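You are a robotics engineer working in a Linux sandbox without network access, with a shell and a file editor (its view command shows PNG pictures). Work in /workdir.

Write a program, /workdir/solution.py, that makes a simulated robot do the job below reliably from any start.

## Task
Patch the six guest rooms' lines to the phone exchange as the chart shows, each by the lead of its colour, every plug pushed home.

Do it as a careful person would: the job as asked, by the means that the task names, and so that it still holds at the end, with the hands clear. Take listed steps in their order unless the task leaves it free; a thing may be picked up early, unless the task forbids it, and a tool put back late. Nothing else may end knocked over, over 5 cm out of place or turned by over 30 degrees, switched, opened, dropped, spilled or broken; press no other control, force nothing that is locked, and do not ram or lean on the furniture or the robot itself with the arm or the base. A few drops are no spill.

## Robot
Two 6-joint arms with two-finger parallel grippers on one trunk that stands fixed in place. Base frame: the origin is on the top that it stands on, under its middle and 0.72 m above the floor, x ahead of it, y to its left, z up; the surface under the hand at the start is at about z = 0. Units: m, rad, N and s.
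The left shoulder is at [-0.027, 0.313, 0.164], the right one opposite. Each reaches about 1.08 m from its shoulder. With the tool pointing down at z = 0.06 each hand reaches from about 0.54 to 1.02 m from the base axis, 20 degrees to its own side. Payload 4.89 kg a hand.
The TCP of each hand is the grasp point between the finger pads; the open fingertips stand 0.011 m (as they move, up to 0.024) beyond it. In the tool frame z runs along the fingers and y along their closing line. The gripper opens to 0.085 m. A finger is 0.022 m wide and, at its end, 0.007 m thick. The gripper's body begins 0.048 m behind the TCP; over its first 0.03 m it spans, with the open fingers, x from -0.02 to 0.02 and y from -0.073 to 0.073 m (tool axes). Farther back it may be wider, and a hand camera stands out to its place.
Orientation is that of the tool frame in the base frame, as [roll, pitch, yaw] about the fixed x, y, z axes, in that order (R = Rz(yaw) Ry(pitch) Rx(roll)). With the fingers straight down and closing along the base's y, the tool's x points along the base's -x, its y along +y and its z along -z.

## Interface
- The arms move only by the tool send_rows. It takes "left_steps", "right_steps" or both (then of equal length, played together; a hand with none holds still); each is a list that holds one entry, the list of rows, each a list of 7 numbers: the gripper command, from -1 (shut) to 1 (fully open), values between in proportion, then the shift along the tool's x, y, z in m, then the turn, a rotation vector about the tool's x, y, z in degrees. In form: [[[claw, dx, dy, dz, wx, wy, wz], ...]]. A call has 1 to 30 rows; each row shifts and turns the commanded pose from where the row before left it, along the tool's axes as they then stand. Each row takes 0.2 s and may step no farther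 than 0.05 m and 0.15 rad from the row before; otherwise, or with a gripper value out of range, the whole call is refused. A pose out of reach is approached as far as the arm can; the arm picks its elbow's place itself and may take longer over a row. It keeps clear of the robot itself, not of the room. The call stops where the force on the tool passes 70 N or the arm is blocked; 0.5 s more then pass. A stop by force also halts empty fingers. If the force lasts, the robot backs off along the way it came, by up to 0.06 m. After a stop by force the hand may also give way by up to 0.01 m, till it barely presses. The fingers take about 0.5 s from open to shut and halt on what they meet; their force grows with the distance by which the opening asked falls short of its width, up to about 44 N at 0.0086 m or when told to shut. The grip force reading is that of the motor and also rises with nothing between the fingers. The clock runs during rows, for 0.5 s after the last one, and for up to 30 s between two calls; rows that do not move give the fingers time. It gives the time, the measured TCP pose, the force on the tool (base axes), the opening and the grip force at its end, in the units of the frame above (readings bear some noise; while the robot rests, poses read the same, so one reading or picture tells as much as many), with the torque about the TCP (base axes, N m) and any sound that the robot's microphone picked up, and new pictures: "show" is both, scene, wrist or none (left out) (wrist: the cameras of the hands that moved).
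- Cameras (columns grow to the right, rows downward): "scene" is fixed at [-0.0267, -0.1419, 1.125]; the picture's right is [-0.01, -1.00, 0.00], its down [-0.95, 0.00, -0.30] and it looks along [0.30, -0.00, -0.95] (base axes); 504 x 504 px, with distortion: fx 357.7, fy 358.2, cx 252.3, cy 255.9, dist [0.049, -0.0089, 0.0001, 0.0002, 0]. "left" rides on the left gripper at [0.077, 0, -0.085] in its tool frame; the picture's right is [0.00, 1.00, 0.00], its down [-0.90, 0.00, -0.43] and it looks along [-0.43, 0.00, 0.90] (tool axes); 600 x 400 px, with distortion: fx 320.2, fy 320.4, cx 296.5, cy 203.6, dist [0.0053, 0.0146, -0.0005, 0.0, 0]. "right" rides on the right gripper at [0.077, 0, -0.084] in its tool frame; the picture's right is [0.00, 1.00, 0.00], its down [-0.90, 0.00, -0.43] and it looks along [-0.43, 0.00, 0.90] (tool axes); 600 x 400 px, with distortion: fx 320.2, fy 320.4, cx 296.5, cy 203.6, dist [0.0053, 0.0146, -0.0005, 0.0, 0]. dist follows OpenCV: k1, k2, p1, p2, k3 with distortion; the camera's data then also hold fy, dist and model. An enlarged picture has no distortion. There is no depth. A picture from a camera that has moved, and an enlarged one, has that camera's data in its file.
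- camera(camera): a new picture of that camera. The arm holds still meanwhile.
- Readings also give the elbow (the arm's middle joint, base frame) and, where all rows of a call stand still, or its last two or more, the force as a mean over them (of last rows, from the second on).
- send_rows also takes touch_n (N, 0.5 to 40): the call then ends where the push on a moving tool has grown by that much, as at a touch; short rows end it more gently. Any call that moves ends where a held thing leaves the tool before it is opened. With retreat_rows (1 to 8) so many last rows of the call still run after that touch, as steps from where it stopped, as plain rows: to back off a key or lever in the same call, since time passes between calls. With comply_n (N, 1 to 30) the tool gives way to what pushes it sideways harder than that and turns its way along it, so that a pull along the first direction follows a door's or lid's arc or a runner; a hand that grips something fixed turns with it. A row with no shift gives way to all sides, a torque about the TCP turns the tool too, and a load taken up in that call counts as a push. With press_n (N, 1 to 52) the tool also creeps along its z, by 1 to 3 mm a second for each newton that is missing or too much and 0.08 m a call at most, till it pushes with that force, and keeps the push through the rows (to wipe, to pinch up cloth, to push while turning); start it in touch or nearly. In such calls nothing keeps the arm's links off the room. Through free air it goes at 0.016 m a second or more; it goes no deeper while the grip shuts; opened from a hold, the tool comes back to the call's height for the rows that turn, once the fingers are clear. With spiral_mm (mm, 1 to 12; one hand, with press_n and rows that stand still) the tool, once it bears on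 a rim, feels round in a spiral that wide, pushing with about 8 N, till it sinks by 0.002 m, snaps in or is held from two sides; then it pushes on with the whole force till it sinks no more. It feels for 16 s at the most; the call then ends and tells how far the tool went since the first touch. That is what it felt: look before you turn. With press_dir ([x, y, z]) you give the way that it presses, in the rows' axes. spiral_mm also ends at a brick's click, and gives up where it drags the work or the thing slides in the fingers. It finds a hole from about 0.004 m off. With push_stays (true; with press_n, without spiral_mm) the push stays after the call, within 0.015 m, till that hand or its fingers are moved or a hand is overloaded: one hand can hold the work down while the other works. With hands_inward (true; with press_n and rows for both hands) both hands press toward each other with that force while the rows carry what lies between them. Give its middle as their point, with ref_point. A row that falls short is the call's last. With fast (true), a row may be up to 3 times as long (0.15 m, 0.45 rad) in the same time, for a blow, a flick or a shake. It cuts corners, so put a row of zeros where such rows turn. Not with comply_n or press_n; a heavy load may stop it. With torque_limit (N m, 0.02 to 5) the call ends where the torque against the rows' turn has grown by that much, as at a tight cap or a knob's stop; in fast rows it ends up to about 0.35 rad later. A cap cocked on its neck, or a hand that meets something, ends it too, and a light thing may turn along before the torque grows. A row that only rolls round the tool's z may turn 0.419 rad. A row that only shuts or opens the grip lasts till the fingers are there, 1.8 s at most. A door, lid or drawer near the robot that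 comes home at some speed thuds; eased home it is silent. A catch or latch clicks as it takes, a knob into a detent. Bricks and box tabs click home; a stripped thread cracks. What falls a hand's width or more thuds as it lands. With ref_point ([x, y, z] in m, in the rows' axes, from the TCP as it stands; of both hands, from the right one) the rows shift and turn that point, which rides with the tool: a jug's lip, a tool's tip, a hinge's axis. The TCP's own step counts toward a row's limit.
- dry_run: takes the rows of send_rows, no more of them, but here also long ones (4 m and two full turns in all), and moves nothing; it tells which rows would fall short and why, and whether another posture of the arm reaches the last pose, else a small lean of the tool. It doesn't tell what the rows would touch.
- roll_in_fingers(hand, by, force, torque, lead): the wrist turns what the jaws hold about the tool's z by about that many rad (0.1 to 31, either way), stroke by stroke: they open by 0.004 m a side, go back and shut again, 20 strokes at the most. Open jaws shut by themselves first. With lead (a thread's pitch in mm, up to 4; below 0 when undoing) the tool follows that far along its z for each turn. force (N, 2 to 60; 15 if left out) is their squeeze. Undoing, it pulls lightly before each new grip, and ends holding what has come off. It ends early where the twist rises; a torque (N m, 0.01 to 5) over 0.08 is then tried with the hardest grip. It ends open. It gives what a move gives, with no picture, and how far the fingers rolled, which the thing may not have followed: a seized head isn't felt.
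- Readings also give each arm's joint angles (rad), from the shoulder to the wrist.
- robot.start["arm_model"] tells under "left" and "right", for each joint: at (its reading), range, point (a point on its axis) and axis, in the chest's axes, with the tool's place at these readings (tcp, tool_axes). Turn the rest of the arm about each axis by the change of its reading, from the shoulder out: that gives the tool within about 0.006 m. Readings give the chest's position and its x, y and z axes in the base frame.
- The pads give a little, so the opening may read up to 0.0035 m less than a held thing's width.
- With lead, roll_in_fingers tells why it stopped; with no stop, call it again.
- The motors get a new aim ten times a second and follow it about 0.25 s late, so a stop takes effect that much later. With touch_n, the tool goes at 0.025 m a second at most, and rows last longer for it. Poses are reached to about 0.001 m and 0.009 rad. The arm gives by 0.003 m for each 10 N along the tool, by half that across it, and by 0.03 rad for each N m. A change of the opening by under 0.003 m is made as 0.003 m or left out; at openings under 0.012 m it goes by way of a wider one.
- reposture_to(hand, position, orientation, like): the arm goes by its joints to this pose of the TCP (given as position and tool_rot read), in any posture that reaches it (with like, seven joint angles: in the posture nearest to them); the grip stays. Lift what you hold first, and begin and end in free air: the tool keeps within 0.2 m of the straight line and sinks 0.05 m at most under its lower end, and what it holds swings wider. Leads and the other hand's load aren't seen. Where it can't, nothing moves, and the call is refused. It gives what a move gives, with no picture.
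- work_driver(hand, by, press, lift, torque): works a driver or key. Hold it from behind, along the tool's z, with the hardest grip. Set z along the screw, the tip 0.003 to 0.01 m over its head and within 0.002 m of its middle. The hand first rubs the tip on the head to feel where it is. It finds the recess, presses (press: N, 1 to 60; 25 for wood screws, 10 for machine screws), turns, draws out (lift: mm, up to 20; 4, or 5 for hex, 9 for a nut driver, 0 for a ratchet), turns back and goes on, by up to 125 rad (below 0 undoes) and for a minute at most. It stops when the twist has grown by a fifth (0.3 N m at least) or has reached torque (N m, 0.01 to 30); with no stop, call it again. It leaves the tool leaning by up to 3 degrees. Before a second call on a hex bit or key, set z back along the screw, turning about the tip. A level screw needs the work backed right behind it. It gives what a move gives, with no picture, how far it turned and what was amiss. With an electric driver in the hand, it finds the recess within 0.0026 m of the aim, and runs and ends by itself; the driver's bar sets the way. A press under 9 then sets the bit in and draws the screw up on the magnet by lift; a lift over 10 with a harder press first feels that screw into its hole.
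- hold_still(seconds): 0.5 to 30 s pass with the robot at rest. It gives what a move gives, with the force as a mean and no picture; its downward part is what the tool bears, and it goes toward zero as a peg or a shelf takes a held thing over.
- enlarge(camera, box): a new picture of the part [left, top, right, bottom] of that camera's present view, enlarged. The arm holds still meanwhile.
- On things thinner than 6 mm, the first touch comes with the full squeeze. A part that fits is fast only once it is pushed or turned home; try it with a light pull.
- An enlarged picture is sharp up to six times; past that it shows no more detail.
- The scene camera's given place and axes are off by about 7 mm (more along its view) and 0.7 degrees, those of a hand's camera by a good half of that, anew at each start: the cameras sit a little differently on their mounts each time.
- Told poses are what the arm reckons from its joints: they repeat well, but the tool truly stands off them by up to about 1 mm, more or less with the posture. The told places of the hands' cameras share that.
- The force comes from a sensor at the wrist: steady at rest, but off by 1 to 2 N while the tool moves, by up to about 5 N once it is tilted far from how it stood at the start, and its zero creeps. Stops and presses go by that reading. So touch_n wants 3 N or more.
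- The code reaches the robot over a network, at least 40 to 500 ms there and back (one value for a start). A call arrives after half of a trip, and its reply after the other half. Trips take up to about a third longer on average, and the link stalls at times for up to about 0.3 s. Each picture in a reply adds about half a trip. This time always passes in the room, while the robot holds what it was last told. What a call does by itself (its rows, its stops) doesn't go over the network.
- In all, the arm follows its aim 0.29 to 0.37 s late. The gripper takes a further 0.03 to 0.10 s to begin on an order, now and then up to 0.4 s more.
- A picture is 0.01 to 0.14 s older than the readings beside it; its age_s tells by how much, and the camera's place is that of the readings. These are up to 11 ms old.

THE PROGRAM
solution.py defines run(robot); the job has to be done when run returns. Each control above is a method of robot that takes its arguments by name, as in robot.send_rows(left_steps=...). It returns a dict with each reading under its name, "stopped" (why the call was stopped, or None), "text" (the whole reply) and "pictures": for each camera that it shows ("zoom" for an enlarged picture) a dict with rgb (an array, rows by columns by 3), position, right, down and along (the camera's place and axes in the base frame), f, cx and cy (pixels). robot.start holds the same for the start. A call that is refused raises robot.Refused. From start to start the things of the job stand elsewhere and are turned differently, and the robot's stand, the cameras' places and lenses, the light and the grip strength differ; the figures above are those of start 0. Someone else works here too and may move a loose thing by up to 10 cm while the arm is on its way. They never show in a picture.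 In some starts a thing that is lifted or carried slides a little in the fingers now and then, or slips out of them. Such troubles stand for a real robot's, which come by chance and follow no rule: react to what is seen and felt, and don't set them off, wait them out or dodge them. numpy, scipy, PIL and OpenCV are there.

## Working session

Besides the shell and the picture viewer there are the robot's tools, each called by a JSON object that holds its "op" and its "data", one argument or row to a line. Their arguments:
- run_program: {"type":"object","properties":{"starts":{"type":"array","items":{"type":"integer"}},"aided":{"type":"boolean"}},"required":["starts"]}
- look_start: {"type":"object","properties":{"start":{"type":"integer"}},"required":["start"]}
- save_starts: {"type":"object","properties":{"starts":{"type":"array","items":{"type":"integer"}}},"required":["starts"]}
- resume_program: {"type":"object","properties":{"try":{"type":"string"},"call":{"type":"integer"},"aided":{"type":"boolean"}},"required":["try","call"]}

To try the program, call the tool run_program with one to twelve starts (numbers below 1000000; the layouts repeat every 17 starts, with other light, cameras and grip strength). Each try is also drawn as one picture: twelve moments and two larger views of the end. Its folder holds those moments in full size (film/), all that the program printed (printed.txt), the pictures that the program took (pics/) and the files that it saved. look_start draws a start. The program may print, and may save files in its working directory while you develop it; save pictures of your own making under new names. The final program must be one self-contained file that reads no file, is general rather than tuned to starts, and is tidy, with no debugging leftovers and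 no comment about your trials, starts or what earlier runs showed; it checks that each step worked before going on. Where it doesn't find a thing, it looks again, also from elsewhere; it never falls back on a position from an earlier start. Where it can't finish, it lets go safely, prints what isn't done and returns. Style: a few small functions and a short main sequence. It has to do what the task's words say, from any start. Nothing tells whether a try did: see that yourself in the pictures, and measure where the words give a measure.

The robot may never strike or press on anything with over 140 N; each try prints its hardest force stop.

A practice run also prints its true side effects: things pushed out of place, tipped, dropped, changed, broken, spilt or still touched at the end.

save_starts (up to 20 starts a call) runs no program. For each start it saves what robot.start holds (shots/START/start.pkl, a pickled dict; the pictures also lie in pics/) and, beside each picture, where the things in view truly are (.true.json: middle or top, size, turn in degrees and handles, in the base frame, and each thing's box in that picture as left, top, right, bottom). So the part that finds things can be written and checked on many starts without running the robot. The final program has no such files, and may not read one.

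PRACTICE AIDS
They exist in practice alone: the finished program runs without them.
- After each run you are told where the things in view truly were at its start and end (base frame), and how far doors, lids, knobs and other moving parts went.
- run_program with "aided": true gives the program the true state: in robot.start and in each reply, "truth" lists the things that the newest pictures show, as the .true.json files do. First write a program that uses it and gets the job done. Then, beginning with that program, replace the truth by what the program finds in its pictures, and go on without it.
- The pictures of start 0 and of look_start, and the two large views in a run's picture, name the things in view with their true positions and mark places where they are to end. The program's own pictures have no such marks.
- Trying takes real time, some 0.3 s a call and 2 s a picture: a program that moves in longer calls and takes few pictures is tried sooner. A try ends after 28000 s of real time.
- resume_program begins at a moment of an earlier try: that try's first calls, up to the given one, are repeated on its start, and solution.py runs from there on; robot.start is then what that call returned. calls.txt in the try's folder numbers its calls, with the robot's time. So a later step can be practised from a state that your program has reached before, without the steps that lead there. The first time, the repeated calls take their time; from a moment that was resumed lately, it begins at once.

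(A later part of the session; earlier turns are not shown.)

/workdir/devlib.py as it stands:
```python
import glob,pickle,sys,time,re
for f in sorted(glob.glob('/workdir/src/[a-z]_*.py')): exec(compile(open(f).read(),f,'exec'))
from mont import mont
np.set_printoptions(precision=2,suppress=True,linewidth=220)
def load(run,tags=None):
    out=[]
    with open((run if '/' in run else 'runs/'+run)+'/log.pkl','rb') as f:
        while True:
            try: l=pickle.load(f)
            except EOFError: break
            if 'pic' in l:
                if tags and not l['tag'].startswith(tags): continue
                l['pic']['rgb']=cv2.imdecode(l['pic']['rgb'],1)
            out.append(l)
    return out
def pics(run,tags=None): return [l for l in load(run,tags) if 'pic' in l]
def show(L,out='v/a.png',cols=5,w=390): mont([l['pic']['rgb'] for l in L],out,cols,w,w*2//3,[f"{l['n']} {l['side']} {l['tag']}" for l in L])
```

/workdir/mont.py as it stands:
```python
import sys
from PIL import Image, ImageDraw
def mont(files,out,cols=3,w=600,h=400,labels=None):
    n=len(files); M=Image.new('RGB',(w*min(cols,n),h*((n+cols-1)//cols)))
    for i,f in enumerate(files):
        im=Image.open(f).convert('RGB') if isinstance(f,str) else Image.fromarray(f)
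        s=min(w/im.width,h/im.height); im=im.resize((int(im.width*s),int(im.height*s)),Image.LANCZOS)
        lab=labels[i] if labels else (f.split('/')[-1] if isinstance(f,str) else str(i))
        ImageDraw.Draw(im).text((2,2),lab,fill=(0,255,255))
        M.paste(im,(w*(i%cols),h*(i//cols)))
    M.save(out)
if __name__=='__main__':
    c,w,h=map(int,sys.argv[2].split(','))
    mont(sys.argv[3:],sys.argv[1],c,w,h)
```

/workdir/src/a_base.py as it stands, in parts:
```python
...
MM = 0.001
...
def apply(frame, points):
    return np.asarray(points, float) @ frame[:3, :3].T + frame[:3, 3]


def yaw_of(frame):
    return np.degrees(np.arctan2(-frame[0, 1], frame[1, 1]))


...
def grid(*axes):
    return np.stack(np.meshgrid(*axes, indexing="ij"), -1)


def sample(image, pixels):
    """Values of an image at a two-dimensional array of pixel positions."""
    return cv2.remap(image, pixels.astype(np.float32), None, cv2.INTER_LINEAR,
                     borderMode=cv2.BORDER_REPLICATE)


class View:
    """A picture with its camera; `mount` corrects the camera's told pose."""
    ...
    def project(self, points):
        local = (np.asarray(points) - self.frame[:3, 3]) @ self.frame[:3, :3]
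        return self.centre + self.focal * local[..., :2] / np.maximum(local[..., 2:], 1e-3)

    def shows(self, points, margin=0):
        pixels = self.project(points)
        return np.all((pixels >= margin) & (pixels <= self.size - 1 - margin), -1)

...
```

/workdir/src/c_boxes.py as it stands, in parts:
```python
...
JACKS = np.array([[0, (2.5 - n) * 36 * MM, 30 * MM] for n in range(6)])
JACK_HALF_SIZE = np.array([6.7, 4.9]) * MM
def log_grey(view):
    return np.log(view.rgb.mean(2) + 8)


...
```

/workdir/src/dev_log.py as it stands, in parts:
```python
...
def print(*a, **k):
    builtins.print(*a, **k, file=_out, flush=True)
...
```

{"op": "run_program", "data": {
  "starts": [102,106,107,109,110,113,114,116,118],
  "aided": true
}}

```text
start 102: the program ran to its end; ended at 100 s after 98 calls; force stops 0; side effects: none; picture: runs/008_start102/film.png
truly, at the start (base frame, m): red patch lead middle [0.367, -0.47, 0.003]; red phone plug middle [0.491, -0.455, 0.007], turned -94.0 degrees; red phone plug middle [0.489, -0.489, 0.007], turned -94.0 degrees; yellow patch lead middle [0.204, 0.278, 0.003]; yellow phone plug middle [0.317, 0.334, 0.007], turned -72.0 degrees; yellow phone plug middle [0.327, 0.301, 0.007], turned -72.0 degrees; green patch lead middle [0.234, -0.487, 0.003]; green phone plug middle [0.343, -0.423, 0.007], turned -72.0 degrees; green phone plug middle [0.356, -0.455, 0.007], turned -67.0 degrees; blue patch lead middle [0.371, 0.198, 0.003]; blue phone plug middle [0.475, 0.265, 0.007], turned -58.0 degrees; blue phone plug middle [0.493, 0.236, 0.007], turned -58.0 degrees; white patch lead middle [0.22, -0.561, 0.004]; white phone plug middle [0.338, -0.614, 0.007], turned -122.0 degrees; white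 phone plug middle [0.314, -0.639, 0.007], turned -116.0 degrees; purple patch lead middle [0.186, 0.111, 0.003]
truly, at the end (base frame, m): red patch lead middle [0.367, -0.47, 0.003]; red phone plug middle [0.491, -0.455, 0.007], turned -94.0 degrees; red phone plug middle [0.489, -0.489, 0.007], turned -94.0 degrees; yellow patch lead middle [0.204, 0.278, 0.003]; yellow phone plug middle [0.317, 0.334, 0.007], turned -72.0 degrees; yellow phone plug middle [0.327, 0.301, 0.007], turned -72.0 degrees; green patch lead middle [0.234, -0.487, 0.003]; green phone plug middle [0.343, -0.423, 0.007], turned -72.0 degrees; green phone plug middle [0.356, -0.455, 0.007], turned -67.0 degrees; blue patch lead middle [0.371, 0.198, 0.003]; blue phone plug middle [0.475, 0.265, 0.007], turned -58.0 degrees; blue phone plug middle [0.493, 0.236, 0.007], turned -58.0 degrees; white patch lead middle [0.22, -0.561, 0.004]; white phone plug middle [0.338, -0.614, 0.007], turned -122.0 degrees; white phone plug middle [0.314, -0.639, 0.007], turned -116.0 degrees; purple patch lead middle [0.186, 0.111, 0.003]

start 106: the program ran to its end; ended at 96 s after 98 calls; force stops 0; side effects: none; picture: runs/008_start106/film.png
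truly, at the start (base frame, m): red patch lead middle [0.401, -0.49, 0.003]; red phone plug middle [0.525, -0.479, 0.007], turned -121.0 degrees; red phone plug middle [0.508, -0.508, 0.007], turned -121.0 degrees; yellow patch lead middle [0.375, 0.269, 0.003]; yellow phone plug middle [0.494, 0.279, 0.007], turned -79.0 degrees; yellow phone plug middle [0.501, 0.246, 0.007], turned -80.0 degrees; green patch lead middle [0.261, -0.39, 0.003]; green phone plug middle [0.377, -0.439, 0.007], turned -121.0 degrees; green phone plug middle [0.36, -0.468, 0.007], turned -121.0 degrees; blue patch lead middle [0.243, 0.2, 0.004]; blue phone plug middle [0.365, 0.243, 0.007], turned -79.0 degrees; blue phone plug middle [0.363, 0.209, 0.007], turned -74.0 degrees; white patch lead middle [0.182, -0.699, 0.003]; white phone plug middle [0.269, -0.608, 0.007], turned -51.0 degrees; white phone plug middle [0.29, -0.635, 0.007], turned -51.0 degrees; purple patch lead middle [0.152, 0.159, 0.004]
truly, at the end (base frame, m): red patch lead middle [0.401, -0.49, 0.003]; red phone plug middle [0.525, -0.479, 0.007], turned -121.0 degrees; red phone plug middle [0.508, -0.508, 0.007], turned -121.0 degrees; yellow patch lead middle [0.375, 0.269, 0.003]; yellow phone plug middle [0.494, 0.279, 0.007], turned -79.0 degrees; yellow phone plug middle [0.501, 0.246, 0.007], turned -80.0 degrees; green patch lead middle [0.261, -0.39, 0.003]; green phone plug middle [0.377, -0.439, 0.007], turned -121.0 degrees; green phone plug middle [0.36, -0.468, 0.007], turned -121.0 degrees; blue patch lead middle [0.243, 0.2, 0.004]; blue phone plug middle [0.365, 0.243, 0.007], turned -79.0 degrees; blue phone plug middle [0.363, 0.209, 0.007], turned -74.0 degrees; white patch lead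 middle [0.182, -0.699, 0.003]; white phone plug middle [0.269, -0.608, 0.007], turned -51.0 degrees; white phone plug middle [0.29, -0.635, 0.007], turned -51.0 degrees; purple patch lead middle [0.152, 0.159, 0.004]

start 107: the program ran to its end; ended at 106 s after 98 calls; force stops 0; side effects: none; picture: runs/008_start107/film.png
truly, at the start (base frame, m): red patch lead middle [0.365, -0.203, 0.007]; red phone plug middle [0.489, -0.202, 0.007], turned -96.0 degrees; red phone plug middle [0.485, -0.236, 0.007], turned -96.0 degrees; yellow patch lead middle [0.411, 0.509, 0.009]; yellow phone plug middle [0.532, 0.475, 0.007], turned -115.0 degrees; yellow phone plug middle [0.517, 0.444, 0.007], turned -115.0 degrees; green patch lead middle [0.241, -0.17, 0.003]; green phone plug middle [0.372, -0.139, 0.007], turned -80.0 degrees; green phone plug middle [0.354, -0.175, 0.007], turned -74.0 degrees; blue patch lead middle [0.293, 0.475, 0.004]; blue phone plug middle [0.402, 0.538, 0.007], turned -68.0 degrees; blue phone plug middle [0.414, 0.506, 0.007], turned -67.0 degrees; white patch lead middle [0.18, -0.275, 0.003]; white phone plug middle [0.3, -0.278, 0.007], turned -98.0 degrees; white phone plug middle [0.305, -0.313, 0.007], turned -105.0 degrees; purple patch lead middle [0.392, 0.438, 0.003]
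truly, at the end (base frame, m): red patch lead middle [0.365, -0.203, 0.007]; red phone plug middle [0.489, -0.202, 0.007], turned -96.0 degrees; red phone plug middle [0.485, -0.236, 0.007], turned -96.0 degrees; yellow patch lead middle [0.411, 0.509, 0.009]; yellow phone plug middle [0.532, 0.475, 0.007], turned -115.0 degrees; yellow phone plug middle [0.517, 0.444, 0.007], turned -115.0 degrees; green patch lead middle [0.241, -0.17, 0.003]; green phone plug middle [0.372, -0.139, 0.007], turned -80.0 degrees; green phone plug middle [0.354, -0.175, 0.007], turned -74.0 degrees; blue patch lead middle [0.293, 0.475, 0.004]; blue phone plug middle [0.402, 0.538, 0.007], turned -68.0 degrees; blue phone plug middle [0.414, 0.506, 0.007], turned -67.0 degrees; white patch lead middle [0.18, -0.275, 0.003]; white phone plug middle [0.3, -0.278, 0.007], turned -98.0 degrees; white phone plug middle [0.305, -0.313, 0.007], turned -105.0 degrees; purple patch lead middle [0.392, 0.438, 0.003]

start 109: the program ran to its end; ended at 88 s after 98 calls; force stops 0; side effects: none; picture: runs/008_start109/film.png
truly, at the start (base frame, m): red patch lead middle [0.294, -0.518, 0.003]; red phone plug middle [0.417, -0.494, 0.007], turned -86.0 degrees; red phone plug middle [0.42, -0.528, 0.007], turned -86.0 degrees; yellow patch lead middle [0.4, 0.229, 0.003]; yellow phone plug middle [0.525, 0.221, 0.007], turned -102.0 degrees; yellow phone plug middle [0.518, 0.188, 0.007], turned -102.0 degrees; green patch lead middle [0.358, -0.4, 0.003]; green phone plug middle [0.481, -0.367, 0.007], turned -101.0 degrees; green phone plug middle [0.474, -0.4, 0.007], turned -101.0 degrees; blue patch lead middle [0.164, 0.188, 0.003]; blue phone plug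 middle [0.278, 0.242, 0.007], turned -72.0 degrees; blue phone plug middle [0.288, 0.209, 0.007], turned -72.0 degrees; white patch lead middle [0.196, -0.591, 0.003]; white phone plug middle [0.322, -0.588, 0.007], turned -96.0 degrees; white phone plug middle [0.318, -0.622, 0.007], turned -96.0 degrees; purple patch lead middle [0.312, 0.172, 0.003]
truly, at the end (base frame, m): red patch lead middle [0.294, -0.518, 0.003]; red phone plug middle [0.417, -0.494, 0.007], turned -86.0 degrees; red phone plug middle [0.42, -0.528, 0.007], turned -86.0 degrees; yellow patch lead middle [0.4, 0.229, 0.003]; yellow phone plug middle [0.525, 0.221, 0.007], turned -102.0 degrees; yellow phone plug middle [0.518, 0.188, 0.007], turned -102.0 degrees; green patch lead middle [0.358, -0.4, 0.003]; green phone plug middle [0.481, -0.367, 0.007], turned -101.0 degrees; green phone plug middle [0.474, -0.4, 0.007], turned -101.0 degrees; blue patch lead middle [0.164, 0.188, 0.003]; blue phone plug middle [0.278, 0.242, 0.007], turned -72.0 degrees; blue phone plug middle [0.288, 0.209, 0.007], turned -72.0 degrees; white patch lead middle [0.196, -0.591, 0.003]; white phone plug middle [0.322, -0.588, 0.007], turned -96.0 degrees; white phone plug middle [0.318, -0.622, 0.007], turned -96.0 degrees; purple patch lead middle [0.312, 0.172, 0.003]

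start 110: the program ran to its end; ended at 119 s after 98 calls; force stops 0; side effects: none; picture: runs/008_start110/film.png
truly, at the start (base frame, m): red patch lead middle [0.239, -0.545, 0.003]; red phone plug middle [0.356, -0.498, 0.007], turned -76.0 degrees; red phone plug middle [0.364, -0.531, 0.007], turned -76.0 degrees; yellow patch lead middle [0.21, 0.264, 0.003]; yellow phone plug middle [0.319, 0.327, 0.007], turned -68.0 degrees; yellow phone plug middle [0.332, 0.295, 0.007], turned -68.0 degrees; green patch lead middle [0.407, -0.377, 0.003]; green phone plug middle [0.515, -0.327, 0.007], turned -115.0 degrees; green phone plug middle [0.501, -0.357, 0.007], turned -115.0 degrees; blue patch lead middle [0.151, 0.163, 0.004]; blue phone plug middle [0.258, 0.237, 0.007], turned -58.0 degrees; blue phone plug middle [0.259, 0.212, 0.007], turned -51.0 degrees; white patch lead middle [0.424, -0.519, 0.005]; white phone plug middle [0.527, -0.449, 0.007], turned -63.0 degrees; white phone plug middle [0.542, -0.48, 0.007], turned -63.0 degrees; purple patch lead middle [0.233, 0.126, 0.003]
truly, at the end (base frame, m): red patch lead middle [0.239, -0.545, 0.003]; red phone plug middle [0.356, -0.498, 0.007], turned -76.0 degrees; red phone plug middle [0.364, -0.531, 0.007], turned -76.0 degrees; yellow patch lead middle [0.21, 0.264, 0.003]; yellow phone plug middle [0.319, 0.327, 0.007], turned -68.0 degrees; yellow phone plug middle [0.332, 0.295, 0.007], turned -68.0 degrees; green patch lead middle [0.407, -0.377, 0.003]; green phone plug middle [0.515, -0.327, 0.007], turned -115.0 degrees; green phone plug middle [0.501, -0.357, 0.007], turned -115.0 degrees; blue patch lead middle [0.151, 0.163, 0.004]; blue phone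 plug middle [0.258, 0.237, 0.007], turned -58.0 degrees; blue phone plug middle [0.259, 0.212, 0.007], turned -51.0 degrees; white patch lead middle [0.424, -0.519, 0.005]; white phone plug middle [0.527, -0.449, 0.007], turned -63.0 degrees; white phone plug middle [0.542, -0.48, 0.007], turned -63.0 degrees; purple patch lead middle [0.233, 0.126, 0.003]

start 113: the program ran to its end; ended at 84 s after 92 calls; force stops 0; side effects: none; picture: runs/008_start113/film.png
truly, at the start (base frame, m): red patch lead middle [0.253, -0.238, 0.003]; red phone plug middle [0.374, -0.211, 0.007], turned -81.0 degrees; red phone plug middle [0.38, -0.244, 0.007], turned -81.0 degrees; yellow phone plug middle [0.403, 0.569, 0.007], turned -84.0 degrees; yellow phone plug middle [0.407, 0.535, 0.007], turned -84.0 degrees; green patch lead middle [0.042, -0.121, 0.003]; green phone plug middle [0.167, -0.107, 0.007], turned -91.0 degrees; green phone plug middle [0.166, -0.141, 0.007], turned -91.0 degrees; blue patch lead middle [0.311, 0.488, 0.004]; blue phone plug middle [0.438, 0.5, 0.007], turned -88.0 degrees; blue phone plug middle [0.433, 0.466, 0.007], turned -90.0 degrees; white patch lead middle [0.16, -0.286, 0.003]; white phone plug middle [0.284, -0.264, 0.007], turned -87.0 degrees; white phone plug middle [0.285, -0.298, 0.007], turned -87.0 degrees; purple patch lead middle [0.287, 0.425, 0.003]; purple phone plug middle [0.411, 0.418, 0.007], turned -97.0 degrees
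truly, at the end (base frame, m): red patch lead middle [0.253, -0.238, 0.003]; red phone plug middle [0.374, -0.211, 0.007], turned -81.0 degrees; red phone plug middle [0.38, -0.244, 0.007], turned -81.0 degrees; yellow patch lead middle [0.281, 0.539, 0.003]; yellow phone plug middle [0.403, 0.569, 0.007], turned -84.0 degrees; yellow phone plug middle [0.407, 0.535, 0.007], turned -84.0 degrees; green patch lead middle [0.042, -0.121, 0.003]; green phone plug middle [0.167, -0.107, 0.007], turned -91.0 degrees; green phone plug middle [0.166, -0.141, 0.007], turned -91.0 degrees; blue patch lead middle [0.311, 0.488, 0.004]; blue phone plug middle [0.438, 0.5, 0.007], turned -88.0 degrees; blue phone plug middle [0.433, 0.466, 0.007], turned -90.0 degrees; white patch lead middle [0.16, -0.286, 0.003]; white phone plug middle [0.284, -0.264, 0.007], turned -87.0 degrees; white phone plug middle [0.285, -0.298, 0.007], turned -87.0 degrees; purple patch lead middle [0.287, 0.425, 0.003]

start 114: the program ran to its end; ended at 126 s after 98 calls; force stops 0; side effects: none; picture: runs/008_start114/film.png
truly, at the start (base frame, m): red patch lead middle [0.343, -0.277, 0.003]; red phone plug middle [0.453, -0.213, 0.007], turned -70.0 degrees; red phone plug middle [0.462, -0.247, 0.007], turned -63.0 degrees; yellow patch lead middle [0.433, 0.529, 0.003]; yellow phone plug middle [0.519, 0.495, 0.007], turned -69.0 degrees; yellow phone plug middle [0.531, 0.463, 0.007], turned -69.0 degrees; green patch lead middle [0.373, -0.102, 0.003]; green phone plug middle [0.496, -0.067, 0.007], turned -92.0 degrees; green phone plug middle [0.495, -0.101, 0.007], turned -92.0 degrees; blue patch lead middle [0.171, 0.558, 0.003]; blue phone plug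 middle [0.296, 0.544, 0.007], turned -104.0 degrees; blue phone plug middle [0.288, 0.511, 0.007], turned -104.0 degrees; white patch lead middle [0.258, -0.322, 0.004]; white phone plug middle [0.375, -0.276, 0.007], turned -77.0 degrees; white phone plug middle [0.381, -0.3, 0.007], turned -73.0 degrees; purple patch lead middle [0.327, 0.483, 0.003]
truly, at the end (base frame, m): red patch lead middle [0.343, -0.277, 0.003]; red phone plug middle [0.453, -0.213, 0.007], turned -70.0 degrees; red phone plug middle [0.462, -0.247, 0.007], turned -63.0 degrees; yellow patch lead middle [0.433, 0.529, 0.003]; yellow phone plug middle [0.519, 0.495, 0.007], turned -69.0 degrees; yellow phone plug middle [0.531, 0.463, 0.007], turned -69.0 degrees; green patch lead middle [0.373, -0.102, 0.003]; green phone plug middle [0.496, -0.067, 0.007], turned -92.0 degrees; green phone plug middle [0.495, -0.101, 0.007], turned -92.0 degrees; blue patch lead middle [0.171, 0.558, 0.003]; blue phone plug middle [0.296, 0.544, 0.007], turned -104.0 degrees; blue phone plug middle [0.288, 0.511, 0.007], turned -104.0 degrees; white patch lead middle [0.258, -0.322, 0.004]; white phone plug middle [0.375, -0.276, 0.007], turned -77.0 degrees; white phone plug middle [0.381, -0.3, 0.007], turned -73.0 degrees; purple patch lead middle [0.327, 0.483, 0.003]

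start 116: the program ran to its end; ended at 87 s after 98 calls; force stops 0; side effects: none; picture: runs/008_start116/film.png
truly, at the start (base frame, m): red patch lead middle [0.35, -0.543, 0.003]; red phone plug middle [0.472, -0.521, 0.007], turned -83.0 degrees; red phone plug middle [0.476, -0.555, 0.007], turned -83.0 degrees; yellow patch lead middle [0.25, 0.28, 0.003]; yellow phone plug middle [0.374, 0.303, 0.007], turned -87.0 degrees; yellow phone plug middle [0.376, 0.269, 0.007], turned -87.0 degrees; green patch lead middle [0.357, -0.424, 0.003]; green phone plug middle [0.483, -0.421, 0.007], turned -96.0 degrees; green phone plug middle [0.479, -0.455, 0.007], turned -96.0 degrees; blue patch lead middle [0.354, 0.248, 0.003]; blue phone plug middle [0.475, 0.268, 0.007], turned -124.0 degrees; blue phone plug middle [0.456, 0.24, 0.007], turned -124.0 degrees; white patch lead middle [0.152, -0.654, 0.003]; white phone plug middle [0.258, -0.586, 0.007], turned -65.0 degrees; white phone plug middle [0.273, -0.617, 0.007], turned -65.0 degrees; purple patch lead middle [0.297, 0.146, 0.003]
truly, at the end (base frame, m): red patch lead middle [0.35, -0.543, 0.003]; red phone plug middle [0.472, -0.521, 0.007], turned -83.0 degrees; red phone plug middle [0.476, -0.555, 0.007], turned -83.0 degrees; yellow patch lead middle [0.25, 0.28, 0.003]; yellow phone plug middle [0.374, 0.303, 0.007], turned -87.0 degrees; yellow phone plug middle [0.376, 0.269, 0.007], turned -87.0 degrees; green patch lead middle [0.357, -0.424, 0.003]; green phone plug middle [0.483, -0.421, 0.007], turned -96.0 degrees; green phone plug middle [0.479, -0.455, 0.007], turned -96.0 degrees; blue patch lead middle [0.354, 0.248, 0.003]; blue phone plug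 middle [0.475, 0.268, 0.007], turned -124.0 degrees; blue phone plug middle [0.456, 0.24, 0.007], turned -124.0 degrees; white patch lead middle [0.152, -0.654, 0.003]; white phone plug middle [0.258, -0.586, 0.007], turned -65.0 degrees; white phone plug middle [0.273, -0.617, 0.007], turned -65.0 degrees; purple patch lead middle [0.297, 0.146, 0.003]

start 118: the program ran to its end; ended at 107 s after 98 calls; force stops 0; side effects: none; picture: runs/008_start118/film.png
truly, at the start (base frame, m): red patch lead middle [0.3, -0.237, 0.003]; red phone plug middle [0.421, -0.205, 0.007], turned -83.0 degrees; red phone plug middle [0.425, -0.239, 0.007], turned -83.0 degrees; yellow patch lead middle [0.168, 0.59, 0.003]; yellow phone plug middle [0.29, 0.622, 0.007], turned -83.0 degrees; yellow phone plug middle [0.294, 0.588, 0.007], turned -83.0 degrees; green patch lead middle [0.292, -0.127, 0.003]; green phone plug middle [0.417, -0.109, 0.007], turned -89.0 degrees; green phone plug middle [0.417, -0.143, 0.007], turned -89.0 degrees; blue patch lead middle [0.276, 0.491, 0.003]; blue phone plug middle [0.396, 0.528, 0.007], turned -81.0 degrees; blue phone plug middle [0.402, 0.494, 0.007], turned -81.0 degrees; white patch lead middle [0.215, -0.313, 0.003]; white phone plug middle [0.341, -0.313, 0.007], turned -97.0 degrees; white phone plug middle [0.337, -0.346, 0.007], turned -97.0 degrees; purple patch lead middle [0.428, 0.242, 0.029]
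truly, at the end (base frame, m): red patch lead middle [0.3, -0.237, 0.003]; red phone plug middle [0.421, -0.205, 0.007], turned -83.0 degrees; red phone plug middle [0.425, -0.239, 0.007], turned -83.0 degrees; yellow patch lead middle [0.168, 0.59, 0.003]; yellow phone plug middle [0.29, 0.622, 0.007], turned -83.0 degrees; yellow phone plug middle [0.294, 0.588, 0.007], turned -83.0 degrees; green patch lead middle [0.292, -0.127, 0.003]; green phone plug middle [0.417, -0.109, 0.007], turned -89.0 degrees; green phone plug middle [0.417, -0.143, 0.007], turned -89.0 degrees; blue patch lead middle [0.276, 0.491, 0.003]; blue phone plug middle [0.396, 0.528, 0.007], turned -81.0 degrees; blue phone plug middle [0.402, 0.494, 0.007], turned -81.0 degrees; white patch lead middle [0.215, -0.313, 0.003]; white phone plug middle [0.341, -0.313, 0.007], turned -97.0 degrees; white phone plug middle [0.337, -0.346, 0.007], turned -97.0 degrees; purple patch lead middle [0.428, 0.242, 0.029]
```

```bash
cd /workdir; for r in runs/008*; do echo $r; grep -v "^-\?0.[0-9]* 0.[0-9]* 10$" $r/out.txt | grep -v every| cut -c1-130; done; python3 -c "
from devlib import *
L=[]
for r in sorted(glob.glob('runs/008*')):
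    P=pics(r,'survey'); L+=[P[1],P[-3]] if len(P)>4 else []
show(L,cols=5,w=380)"
```

```text
runs/008_start102
0.5051828026771545 [ 0.3025 -0.1525] -0.0
0.6657748818397522 [ 0.3025 -0.15  ] -0.0
   dry: left hand would fall short: row 1 (row 1: the arm would meet the other arm; short by 0.091 m and 0.244 rad; no clear postu
   dry: right hand would fall short: row 1 (row 1: the arm would meet the robot's body; short by 0.018 m and 0.017 rad; no clear p
runs/008_start106
0.4542215168476105 [ 0.305 -0.155] -0.0
0.5954937934875488 [ 0.305  -0.1525] -0.0
   dry: left hand would fall short: row 1 (row 1: the arm would meet the other arm; short by 0.091 m and 0.244 rad; no clear postu
   dry: right hand would fall short: row 1 (row 1: the arm would meet the robot's body; short by 0.018 m and 0.017 rad; no clear p
runs/008_start107
0.39084434509277344 [0.31020192 0.1521094 ] -1.0
0.60321444272995 [0.31   0.1525] -0.0
   dry: left hand would fall short: row 1 (row 1: the arm would meet the robot's body; short by 0.009 m and 0.0 rad; no clear post
   dry: right hand would fall short: row 1 (row 1: the arm would meet the other arm; short by 0.054 m and 0.122 rad; no clear post
runs/008_start109
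0.45276641845703125 [ 0.3075 -0.1525] -0.0
0.564067006111145 [ 0.31  -0.155] -0.0
   dry: left hand would fall short: row 1 (row 1: the arm would meet the other arm; short by 0.09 m and 0.244 rad; no clear postur
   dry: right hand would fall short: row 1 (row 1: the arm would meet the robot's body; short by 0.017 m and 0.017 rad; no clear p
runs/008_start110
0.436564564704895 [ 0.3025 -0.15  ] -0.0
0.6300107836723328 [ 0.30265943 -0.14974067] 1.0
   dry: left hand would fall short: row 1 (row 1: the arm would meet the other arm; short by 0.09 m and 0.244 rad; no clear postur
   dry: right hand would fall short: row 1 (row 1: the arm would meet the robot's body; short by 0.015 m and 0.017 rad; no clear p
runs/008_start113
0.3540843725204468 [0.2075 0.1525] -0.0
0.6381680965423584 [0.2075 0.155 ] -0.0
   dry: left hand would fall short: row 1 (row 1: the arm would meet the robot's body; short by 0.044 m and 0.035 rad; no clear po
   dry: left hand would fall short: row 1 (row 1: the arm would meet the robot's body; short by 0.096 m and 0.209 rad; no clear po
   dry: left hand would fall short: row 1 (row 1: the arm would meet the robot's body; short by 0.025 m and 0.052 rad; no clear po
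   dry: left hand would fall short: row 2 (row 2: the arm would meet the robot's body; short by 0.109 m and 0.192 rad; another pos
-0.08 0.3 20
   dry: right hand would fall short: row 1 (row 1: the arm would meet the other arm; short by 0.131 m and 0.314 rad; no clear post
   dry: right hand would fall short: row 2 (row 2: the arm would meet the other arm; short by 0.112 m and 0.524 rad; no clear post
   dry: right hand would fall short: row 1 (row 1: the arm would meet the other arm; short by 0.066 m and 0.175 rad; no clear post
   dry: right hand would fall short: row 1 (row 1: the arm would meet the other arm; short by 0.089 m and 0.0 rad; no clear postur
runs/008_start114
0.4333571493625641 [0.305  0.1475] -0.0
0.6284351944923401 [0.305 0.15 ] -0.0
   dry: left hand would fall short: row 1 (row 1: the arm would meet the robot's body; short by 0.011 m and 0.017 rad; no clear po
   dry: right hand would fall short: row 1 (row 1: the arm would meet the other arm; short by 0.055 m and 0.14 rad; no clear postu
runs/008_start116
0.45403099060058594 [ 0.3    -0.1525] -0.0
0.6370722651481628 [ 0.3    -0.1525] -0.0
   dry: left hand would fall short: row 1 (row 1: the arm would meet the other arm; short by 0.096 m and 0.262 rad; no clear postu
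   dry: right hand would fall short: row 1 (row 1: the arm would meet the robot's body; short by 0.023 m and 0.017 rad; no clear p
runs/008_start118
0.3692112863063812 [0.305  0.1525] -0.0
0.614195704460144 [0.305  0.1525] -0.0
   dry: left hand would fall short: row 1 (row 1: the arm would meet the robot's body; short by 0.012 m and 0.017 rad; no clear po
   dry: right hand would fall short: row 1 (row 1: the arm would meet the other arm; short by 0.055 m and 0.14 rad; no clear postu
```

View /workdir/v/a.png

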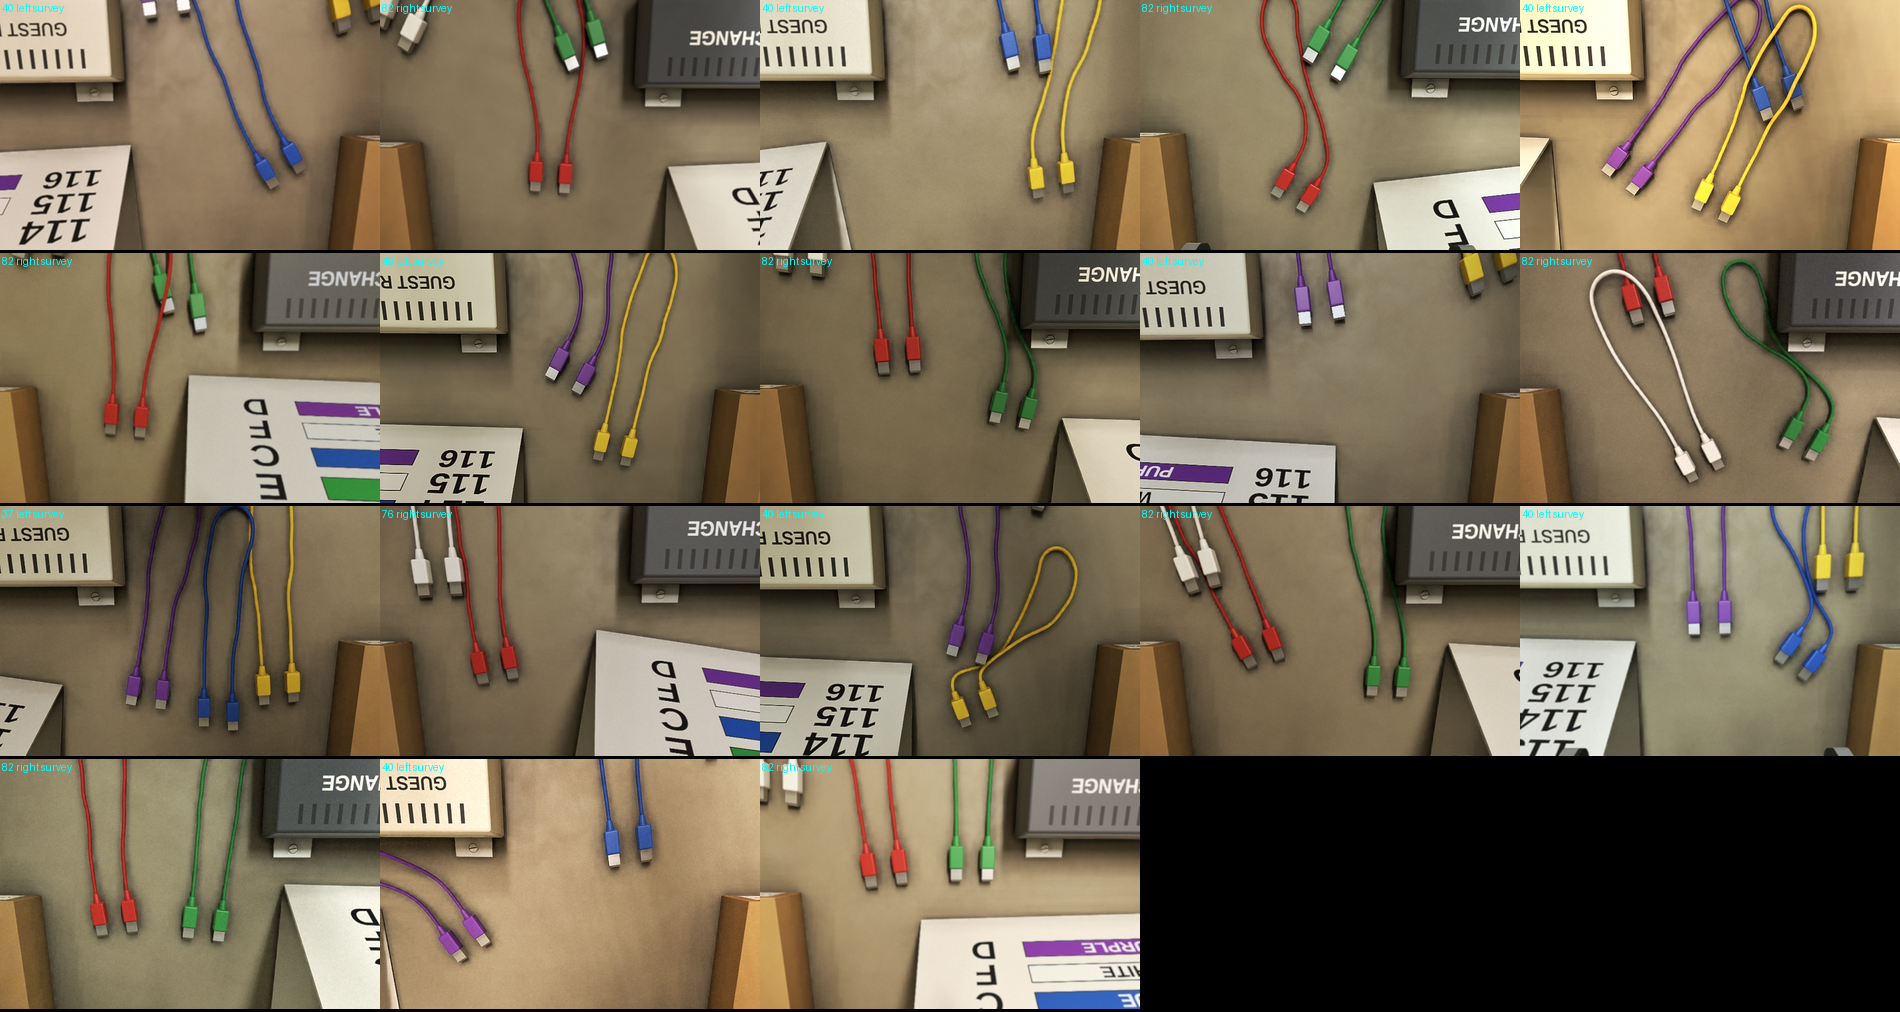

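```bash
cd /workdir; cat >> src/c_boxes.py <<'EOF'


def peak(scores):
    """The highest score and its (row, column), between the cells."""
    row, col = np.add(np.unravel_index(scores[1:-1, 1:-1].argmax(), np.subtract(scores.shape, 2)), 1)
    lines = np.array([scores[row - 1:row + 2, col], scores[row, col - 1:col + 2]])
    offset = lines @ [-0.5, 0, 0.5] / np.maximum(lines @ [-1, 2, -1], 1e-9)
    return scores[row, col], np.array([row, col]) + np.clip(offset, -1, 1)


def find_jacks(view, box, slack):
    """The jacks whose rims show within `slack` of where they are expected, as (number, pixel)."""
    cell = 0.25 * MM
    span = np.abs(grid(np.arange(-44, 45), np.arange(-36, 37))) * cell
    template = np.exp(-(np.max(span - JACK_HALF_SIZE, -1) / (0.9 * MM)) ** 2).astype(np.float32)
    room = int(slack / cell)
    face = grid([0], np.arange(-44 - room, 45 + room), np.arange(-36 - room, 37 + room))[0] * cell
    grey, matches = log_grey(view), {}
    for number, jack in enumerate(JACKS):
        if view.shows(apply(box, jack), margin=20):
            patch = sample(grey, view.project(apply(box, jack + face)))
            edges = cv2.GaussianBlur(ndimage.gaussian_gradient_magnitude(patch, 1.0), (0, 0), 1.3)
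            matches[number] = cv2.matchTemplate(edges, template, cv2.TM_CCOEFF_NORMED)
    if len(matches) < 3:
        return []
    votes = sum(cv2.dilate(match.clip(0) ** 2, np.ones((13, 13))) for match in matches.values())
    common = peak(cv2.GaussianBlur(votes, (0, 0), 3))[1]
    near = np.abs(grid(*[np.arange(2 * room + 1)] * 2) - common).max(-1) < 16
    peaks = {number: peak(match * near) for number, match in matches.items()}
    return [(number, view.project(apply(box, JACKS[number] + [0, *(at - room) * cell])))
            for number, (score, at) in peaks.items() if score > 0.6]


def adjust(sightings, rough_boxes):
    """The camera's mount and the boxes' frames that best explain the jacks seen."""
    spread = np.array([5, 5, 5, 7, 7, 7] + [12, 12, 0.5, 2, 0.1, 20] * 2) * MM

    def unpack(values):
        mount, *moves = map(twist, (values * spread).reshape(3, 6))
        return mount, [box @ move for box, move in zip(rough_boxes, moves)]

    def misfit(values):
        mount, boxes = unpack(values)
        errors = [values]
        for view, which, jacks in sightings:
            view.frame = view.told @ mount
            errors += [(view.project(apply(boxes[which], JACKS[number])) - pixel) / view.focal / 0.0015
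                       for number, pixel in jacks]
        return np.concatenate(errors)

    fit = least_squares(misfit, np.zeros(18), loss="soft_l1", f_scale=2, ftol=1e-4)
    return *unpack(fit.x), np.sqrt(np.sum(fit.fun[18:] ** 2) / max(len(fit.fun) - 18, 1))
EOF
cat > t5.py <<'EOF'
from devlib import *
CAL={}
for r in sorted(glob.glob('runs/00[78]_*')):
    A=load(r,'cal'); B=[l['boxes'] for l in A if 'boxes' in l][0]
    if B is None: continue
    for side in ('left','right'):
        t=time.time(); mount=np.eye(4); boxes=B; S=[]
        for l in A:
            if l.get('side')!=side: continue
            b=int(l['tag'][-1]); v=View(l['pic'],mount); S.append((v,b,find_jacks(v,boxes[b],0.016)))
            mount,boxes,e=adjust(S,B)
        n1=''.join(str(len(s[2])) for s in S)
        for v,b,j in S: v.frame=v.told@mount
        S=[(v,b,find_jacks(v,boxes[b],0.003)) for v,b,j in S]; mount,boxes,e2=adjust(S,B)
        CAL[r,side]=(mount,boxes)
        print(r[-3:],side[0],n1,''.join(str(len(s[2])) for s in S),round(e,2),round(e2,2),(mount[:3,3]*1e3).round(1),*[np.r_[b[:3,3]*1e3,yaw_of(b)].round(1) for b in boxes],round(time.time()-t,1))
pickle.dump(CAL,open('cal.pkl','wb'))
EOF
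python3 t5.py
```

```text
103 l 65656565 65666565 0.57 0.59 [-2.2 -5.1  3.3] [304.9 216.8   0.7  -0.1] [304.8 -17.4   0.2  -0. ] 1.6
103 r 45656565 65656565 0.48 0.46 [-0.6  0.3  8.1] [304.4 216.9   0.4  -0.2] [304.3 -17.    0.3  -0.1] 1.8
105 l 0261404 5656404 0.63 1.1 [-2.9  1.3  1.5] [304.5 267.    0.4   0.1] [304.3  33.1  -0.1   0.1] 0.9
105 r 6566566 6566566 0.55 0.53 [-0.   0.7 -4.4] [304.7 266.8   0.2   0.1] [304.4  33.    0.1   0.2] 1.3
108 l 5666565 5666565 0.77 0.68 [-2.2  2.7 -1.6] [304.3 266.3   0.1   0.2] [304.   32.4  -0.4   0.2] 1.1
108 r 6565565 6565565 0.64 0.63 [ 2.   0.3 -0. ] [304.9 266.7   0.6  -0.1] [304.7  32.9   0.1  -0. ] 1.1
102 l 6565555 6565555 1.07 1.06 [0.9 0.4 2.4] [304.9 -32.5   0.7  -0.1] [ 304.8 -266.5    0.1   -0.1] 1.2
102 r 2246565 5246565 0.54 0.71 [ 1.5 -2.  -5.6] [304.8 -32.3   0.5  -0.2] [ 304.8 -266.4   -0.3   -0.2] 1.1
106 l 6665665 6665665 0.82 0.79 [ 4.2 -1.7  5.8] [303.8 -33.1   0.8  -0.2] [ 304.  -267.     0.7   -0.2] 1.3
106 r 5656565 6656565 0.52 0.61 [0.5 3.9 1. ] [304.3 -32.8   0.4  -0. ] [ 304.2 -266.7    0.4   -0.1] 1.4
107 l 5666566 5666566 0.5 0.5 [-1.1 -3.6  3.2] [304.7 266.7   0.3  -0.2] [304.6  32.6   0.1  -0.2] 1.2
107 r 6424565 6424565 0.84 0.74 [-1.2 -1.6 -1.6] [305.  267.3   0.2  -0.2] [305.   33.   -0.3  -0.2] 1.1
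109 l 6565565 6565565 0.59 0.57 [  0.8  -1.  -12.8] [304.7 -33.1  -0.3  -0.3] [ 304.9 -267.2   -0.2   -0.1] 1.4
109 r 4656565 5656565 0.59 0.61 [ 1.8  1.  -0.3] [304.9 -33.3   0.7  -0.3] [ 304.7 -267.6    0.2   -0.2] 1.3
110 l 6566566 6566566 0.46 0.47 [-1.4  0.5  3.5] [304.6 -33.1   0.3   0.2] [ 304.5 -267.1    0.4    0.3] 1.2
110 r 5656566 5656566 0.62 0.62 [-5.2 -2.1  2.2] [304.8 -33.2   0.5  -0.1] [ 304.7 -267.3   -0.2   -0.1] 1.4
113 l 66566 66566 0.48 0.49 [-2.6 -0.3 -3.3] [205.3 266.9   0.2   0.1] [205.   33.   -0.    0.1] 0.9
113 r 6566 6566 0.44 0.42 [-2.2  0.1  5.8] [207.5 272.   -0.   -0. ] [204.5  32.9   0.4   0.1] 0.7
114 l 5656565 5656565 0.24 0.24 [-0.1 -1.9 -5.2] [304.5 267.4  -0.    0.1] [304.5  33.4   0.    0.1] 1.0
114 r 6565565 6565565 0.53 0.47 [-0.7  1.4  0.4] [304.6 266.9   0.5   0.2] [304.5  32.8  -0.1   0.2] 1.1
116 l 6565224 6565424 0.86 0.9 [ 2.   4.3 -4.2] [304.7 -33.2   0.9  -0. ] [ 304.9 -267.2   -0.1    0.2] 1.2
116 r 6656665 6656665 0.58 0.57 [ 1.6  0.  10.1] [304.8 -32.9   0.7   0.1] [ 304.8 -267.2    0.3    0.1] 1.3
118 l 5666566 5666566 0.47 0.47 [-1.4 -0.7  4.5] [304.5 267.    0.3   0.1] [304.3  33.1   0.3   0. ] 1.2
118 r 6404565 6404565 1.03 1.04 [ 0.   0.  -2.4] [304.3 266.8   0.1  -0.2] [304.   32.8  -0.2  -0.3] 1.1
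```

```bash
cd /workdir; cat > t6.py <<'EOF'
from devlib import *
CAL=pickle.load(open('cal.pkl','rb')); ims=[]
for r,side,k in [('007_start105','left',0),('007_start105','left',5),('008_start102','right',0),('008_start102','right',1),('008_start118','right',2),('008_start116','left',5),('008_start107','right',2)]:
    l=[l for l in pics(r,'cal') if l['side']==side][k]; m,B=CAL['runs/'+r,side]; v=View(l['pic'],m)
    G=grid([0],np.arange(.12,-.12,-.00016),np.arange(.048,.015,-.00016))[0].transpose(1,0,2)
    im=sample(v.rgb,v.project(apply(B[int(l['tag'][-1])],G))); ims.append((255*(im/255)**.6).astype(np.uint8))
mont(ims,'v/a.png',1,1200,166)
EOF
python3 t6.py
```

```text
(no output)
```

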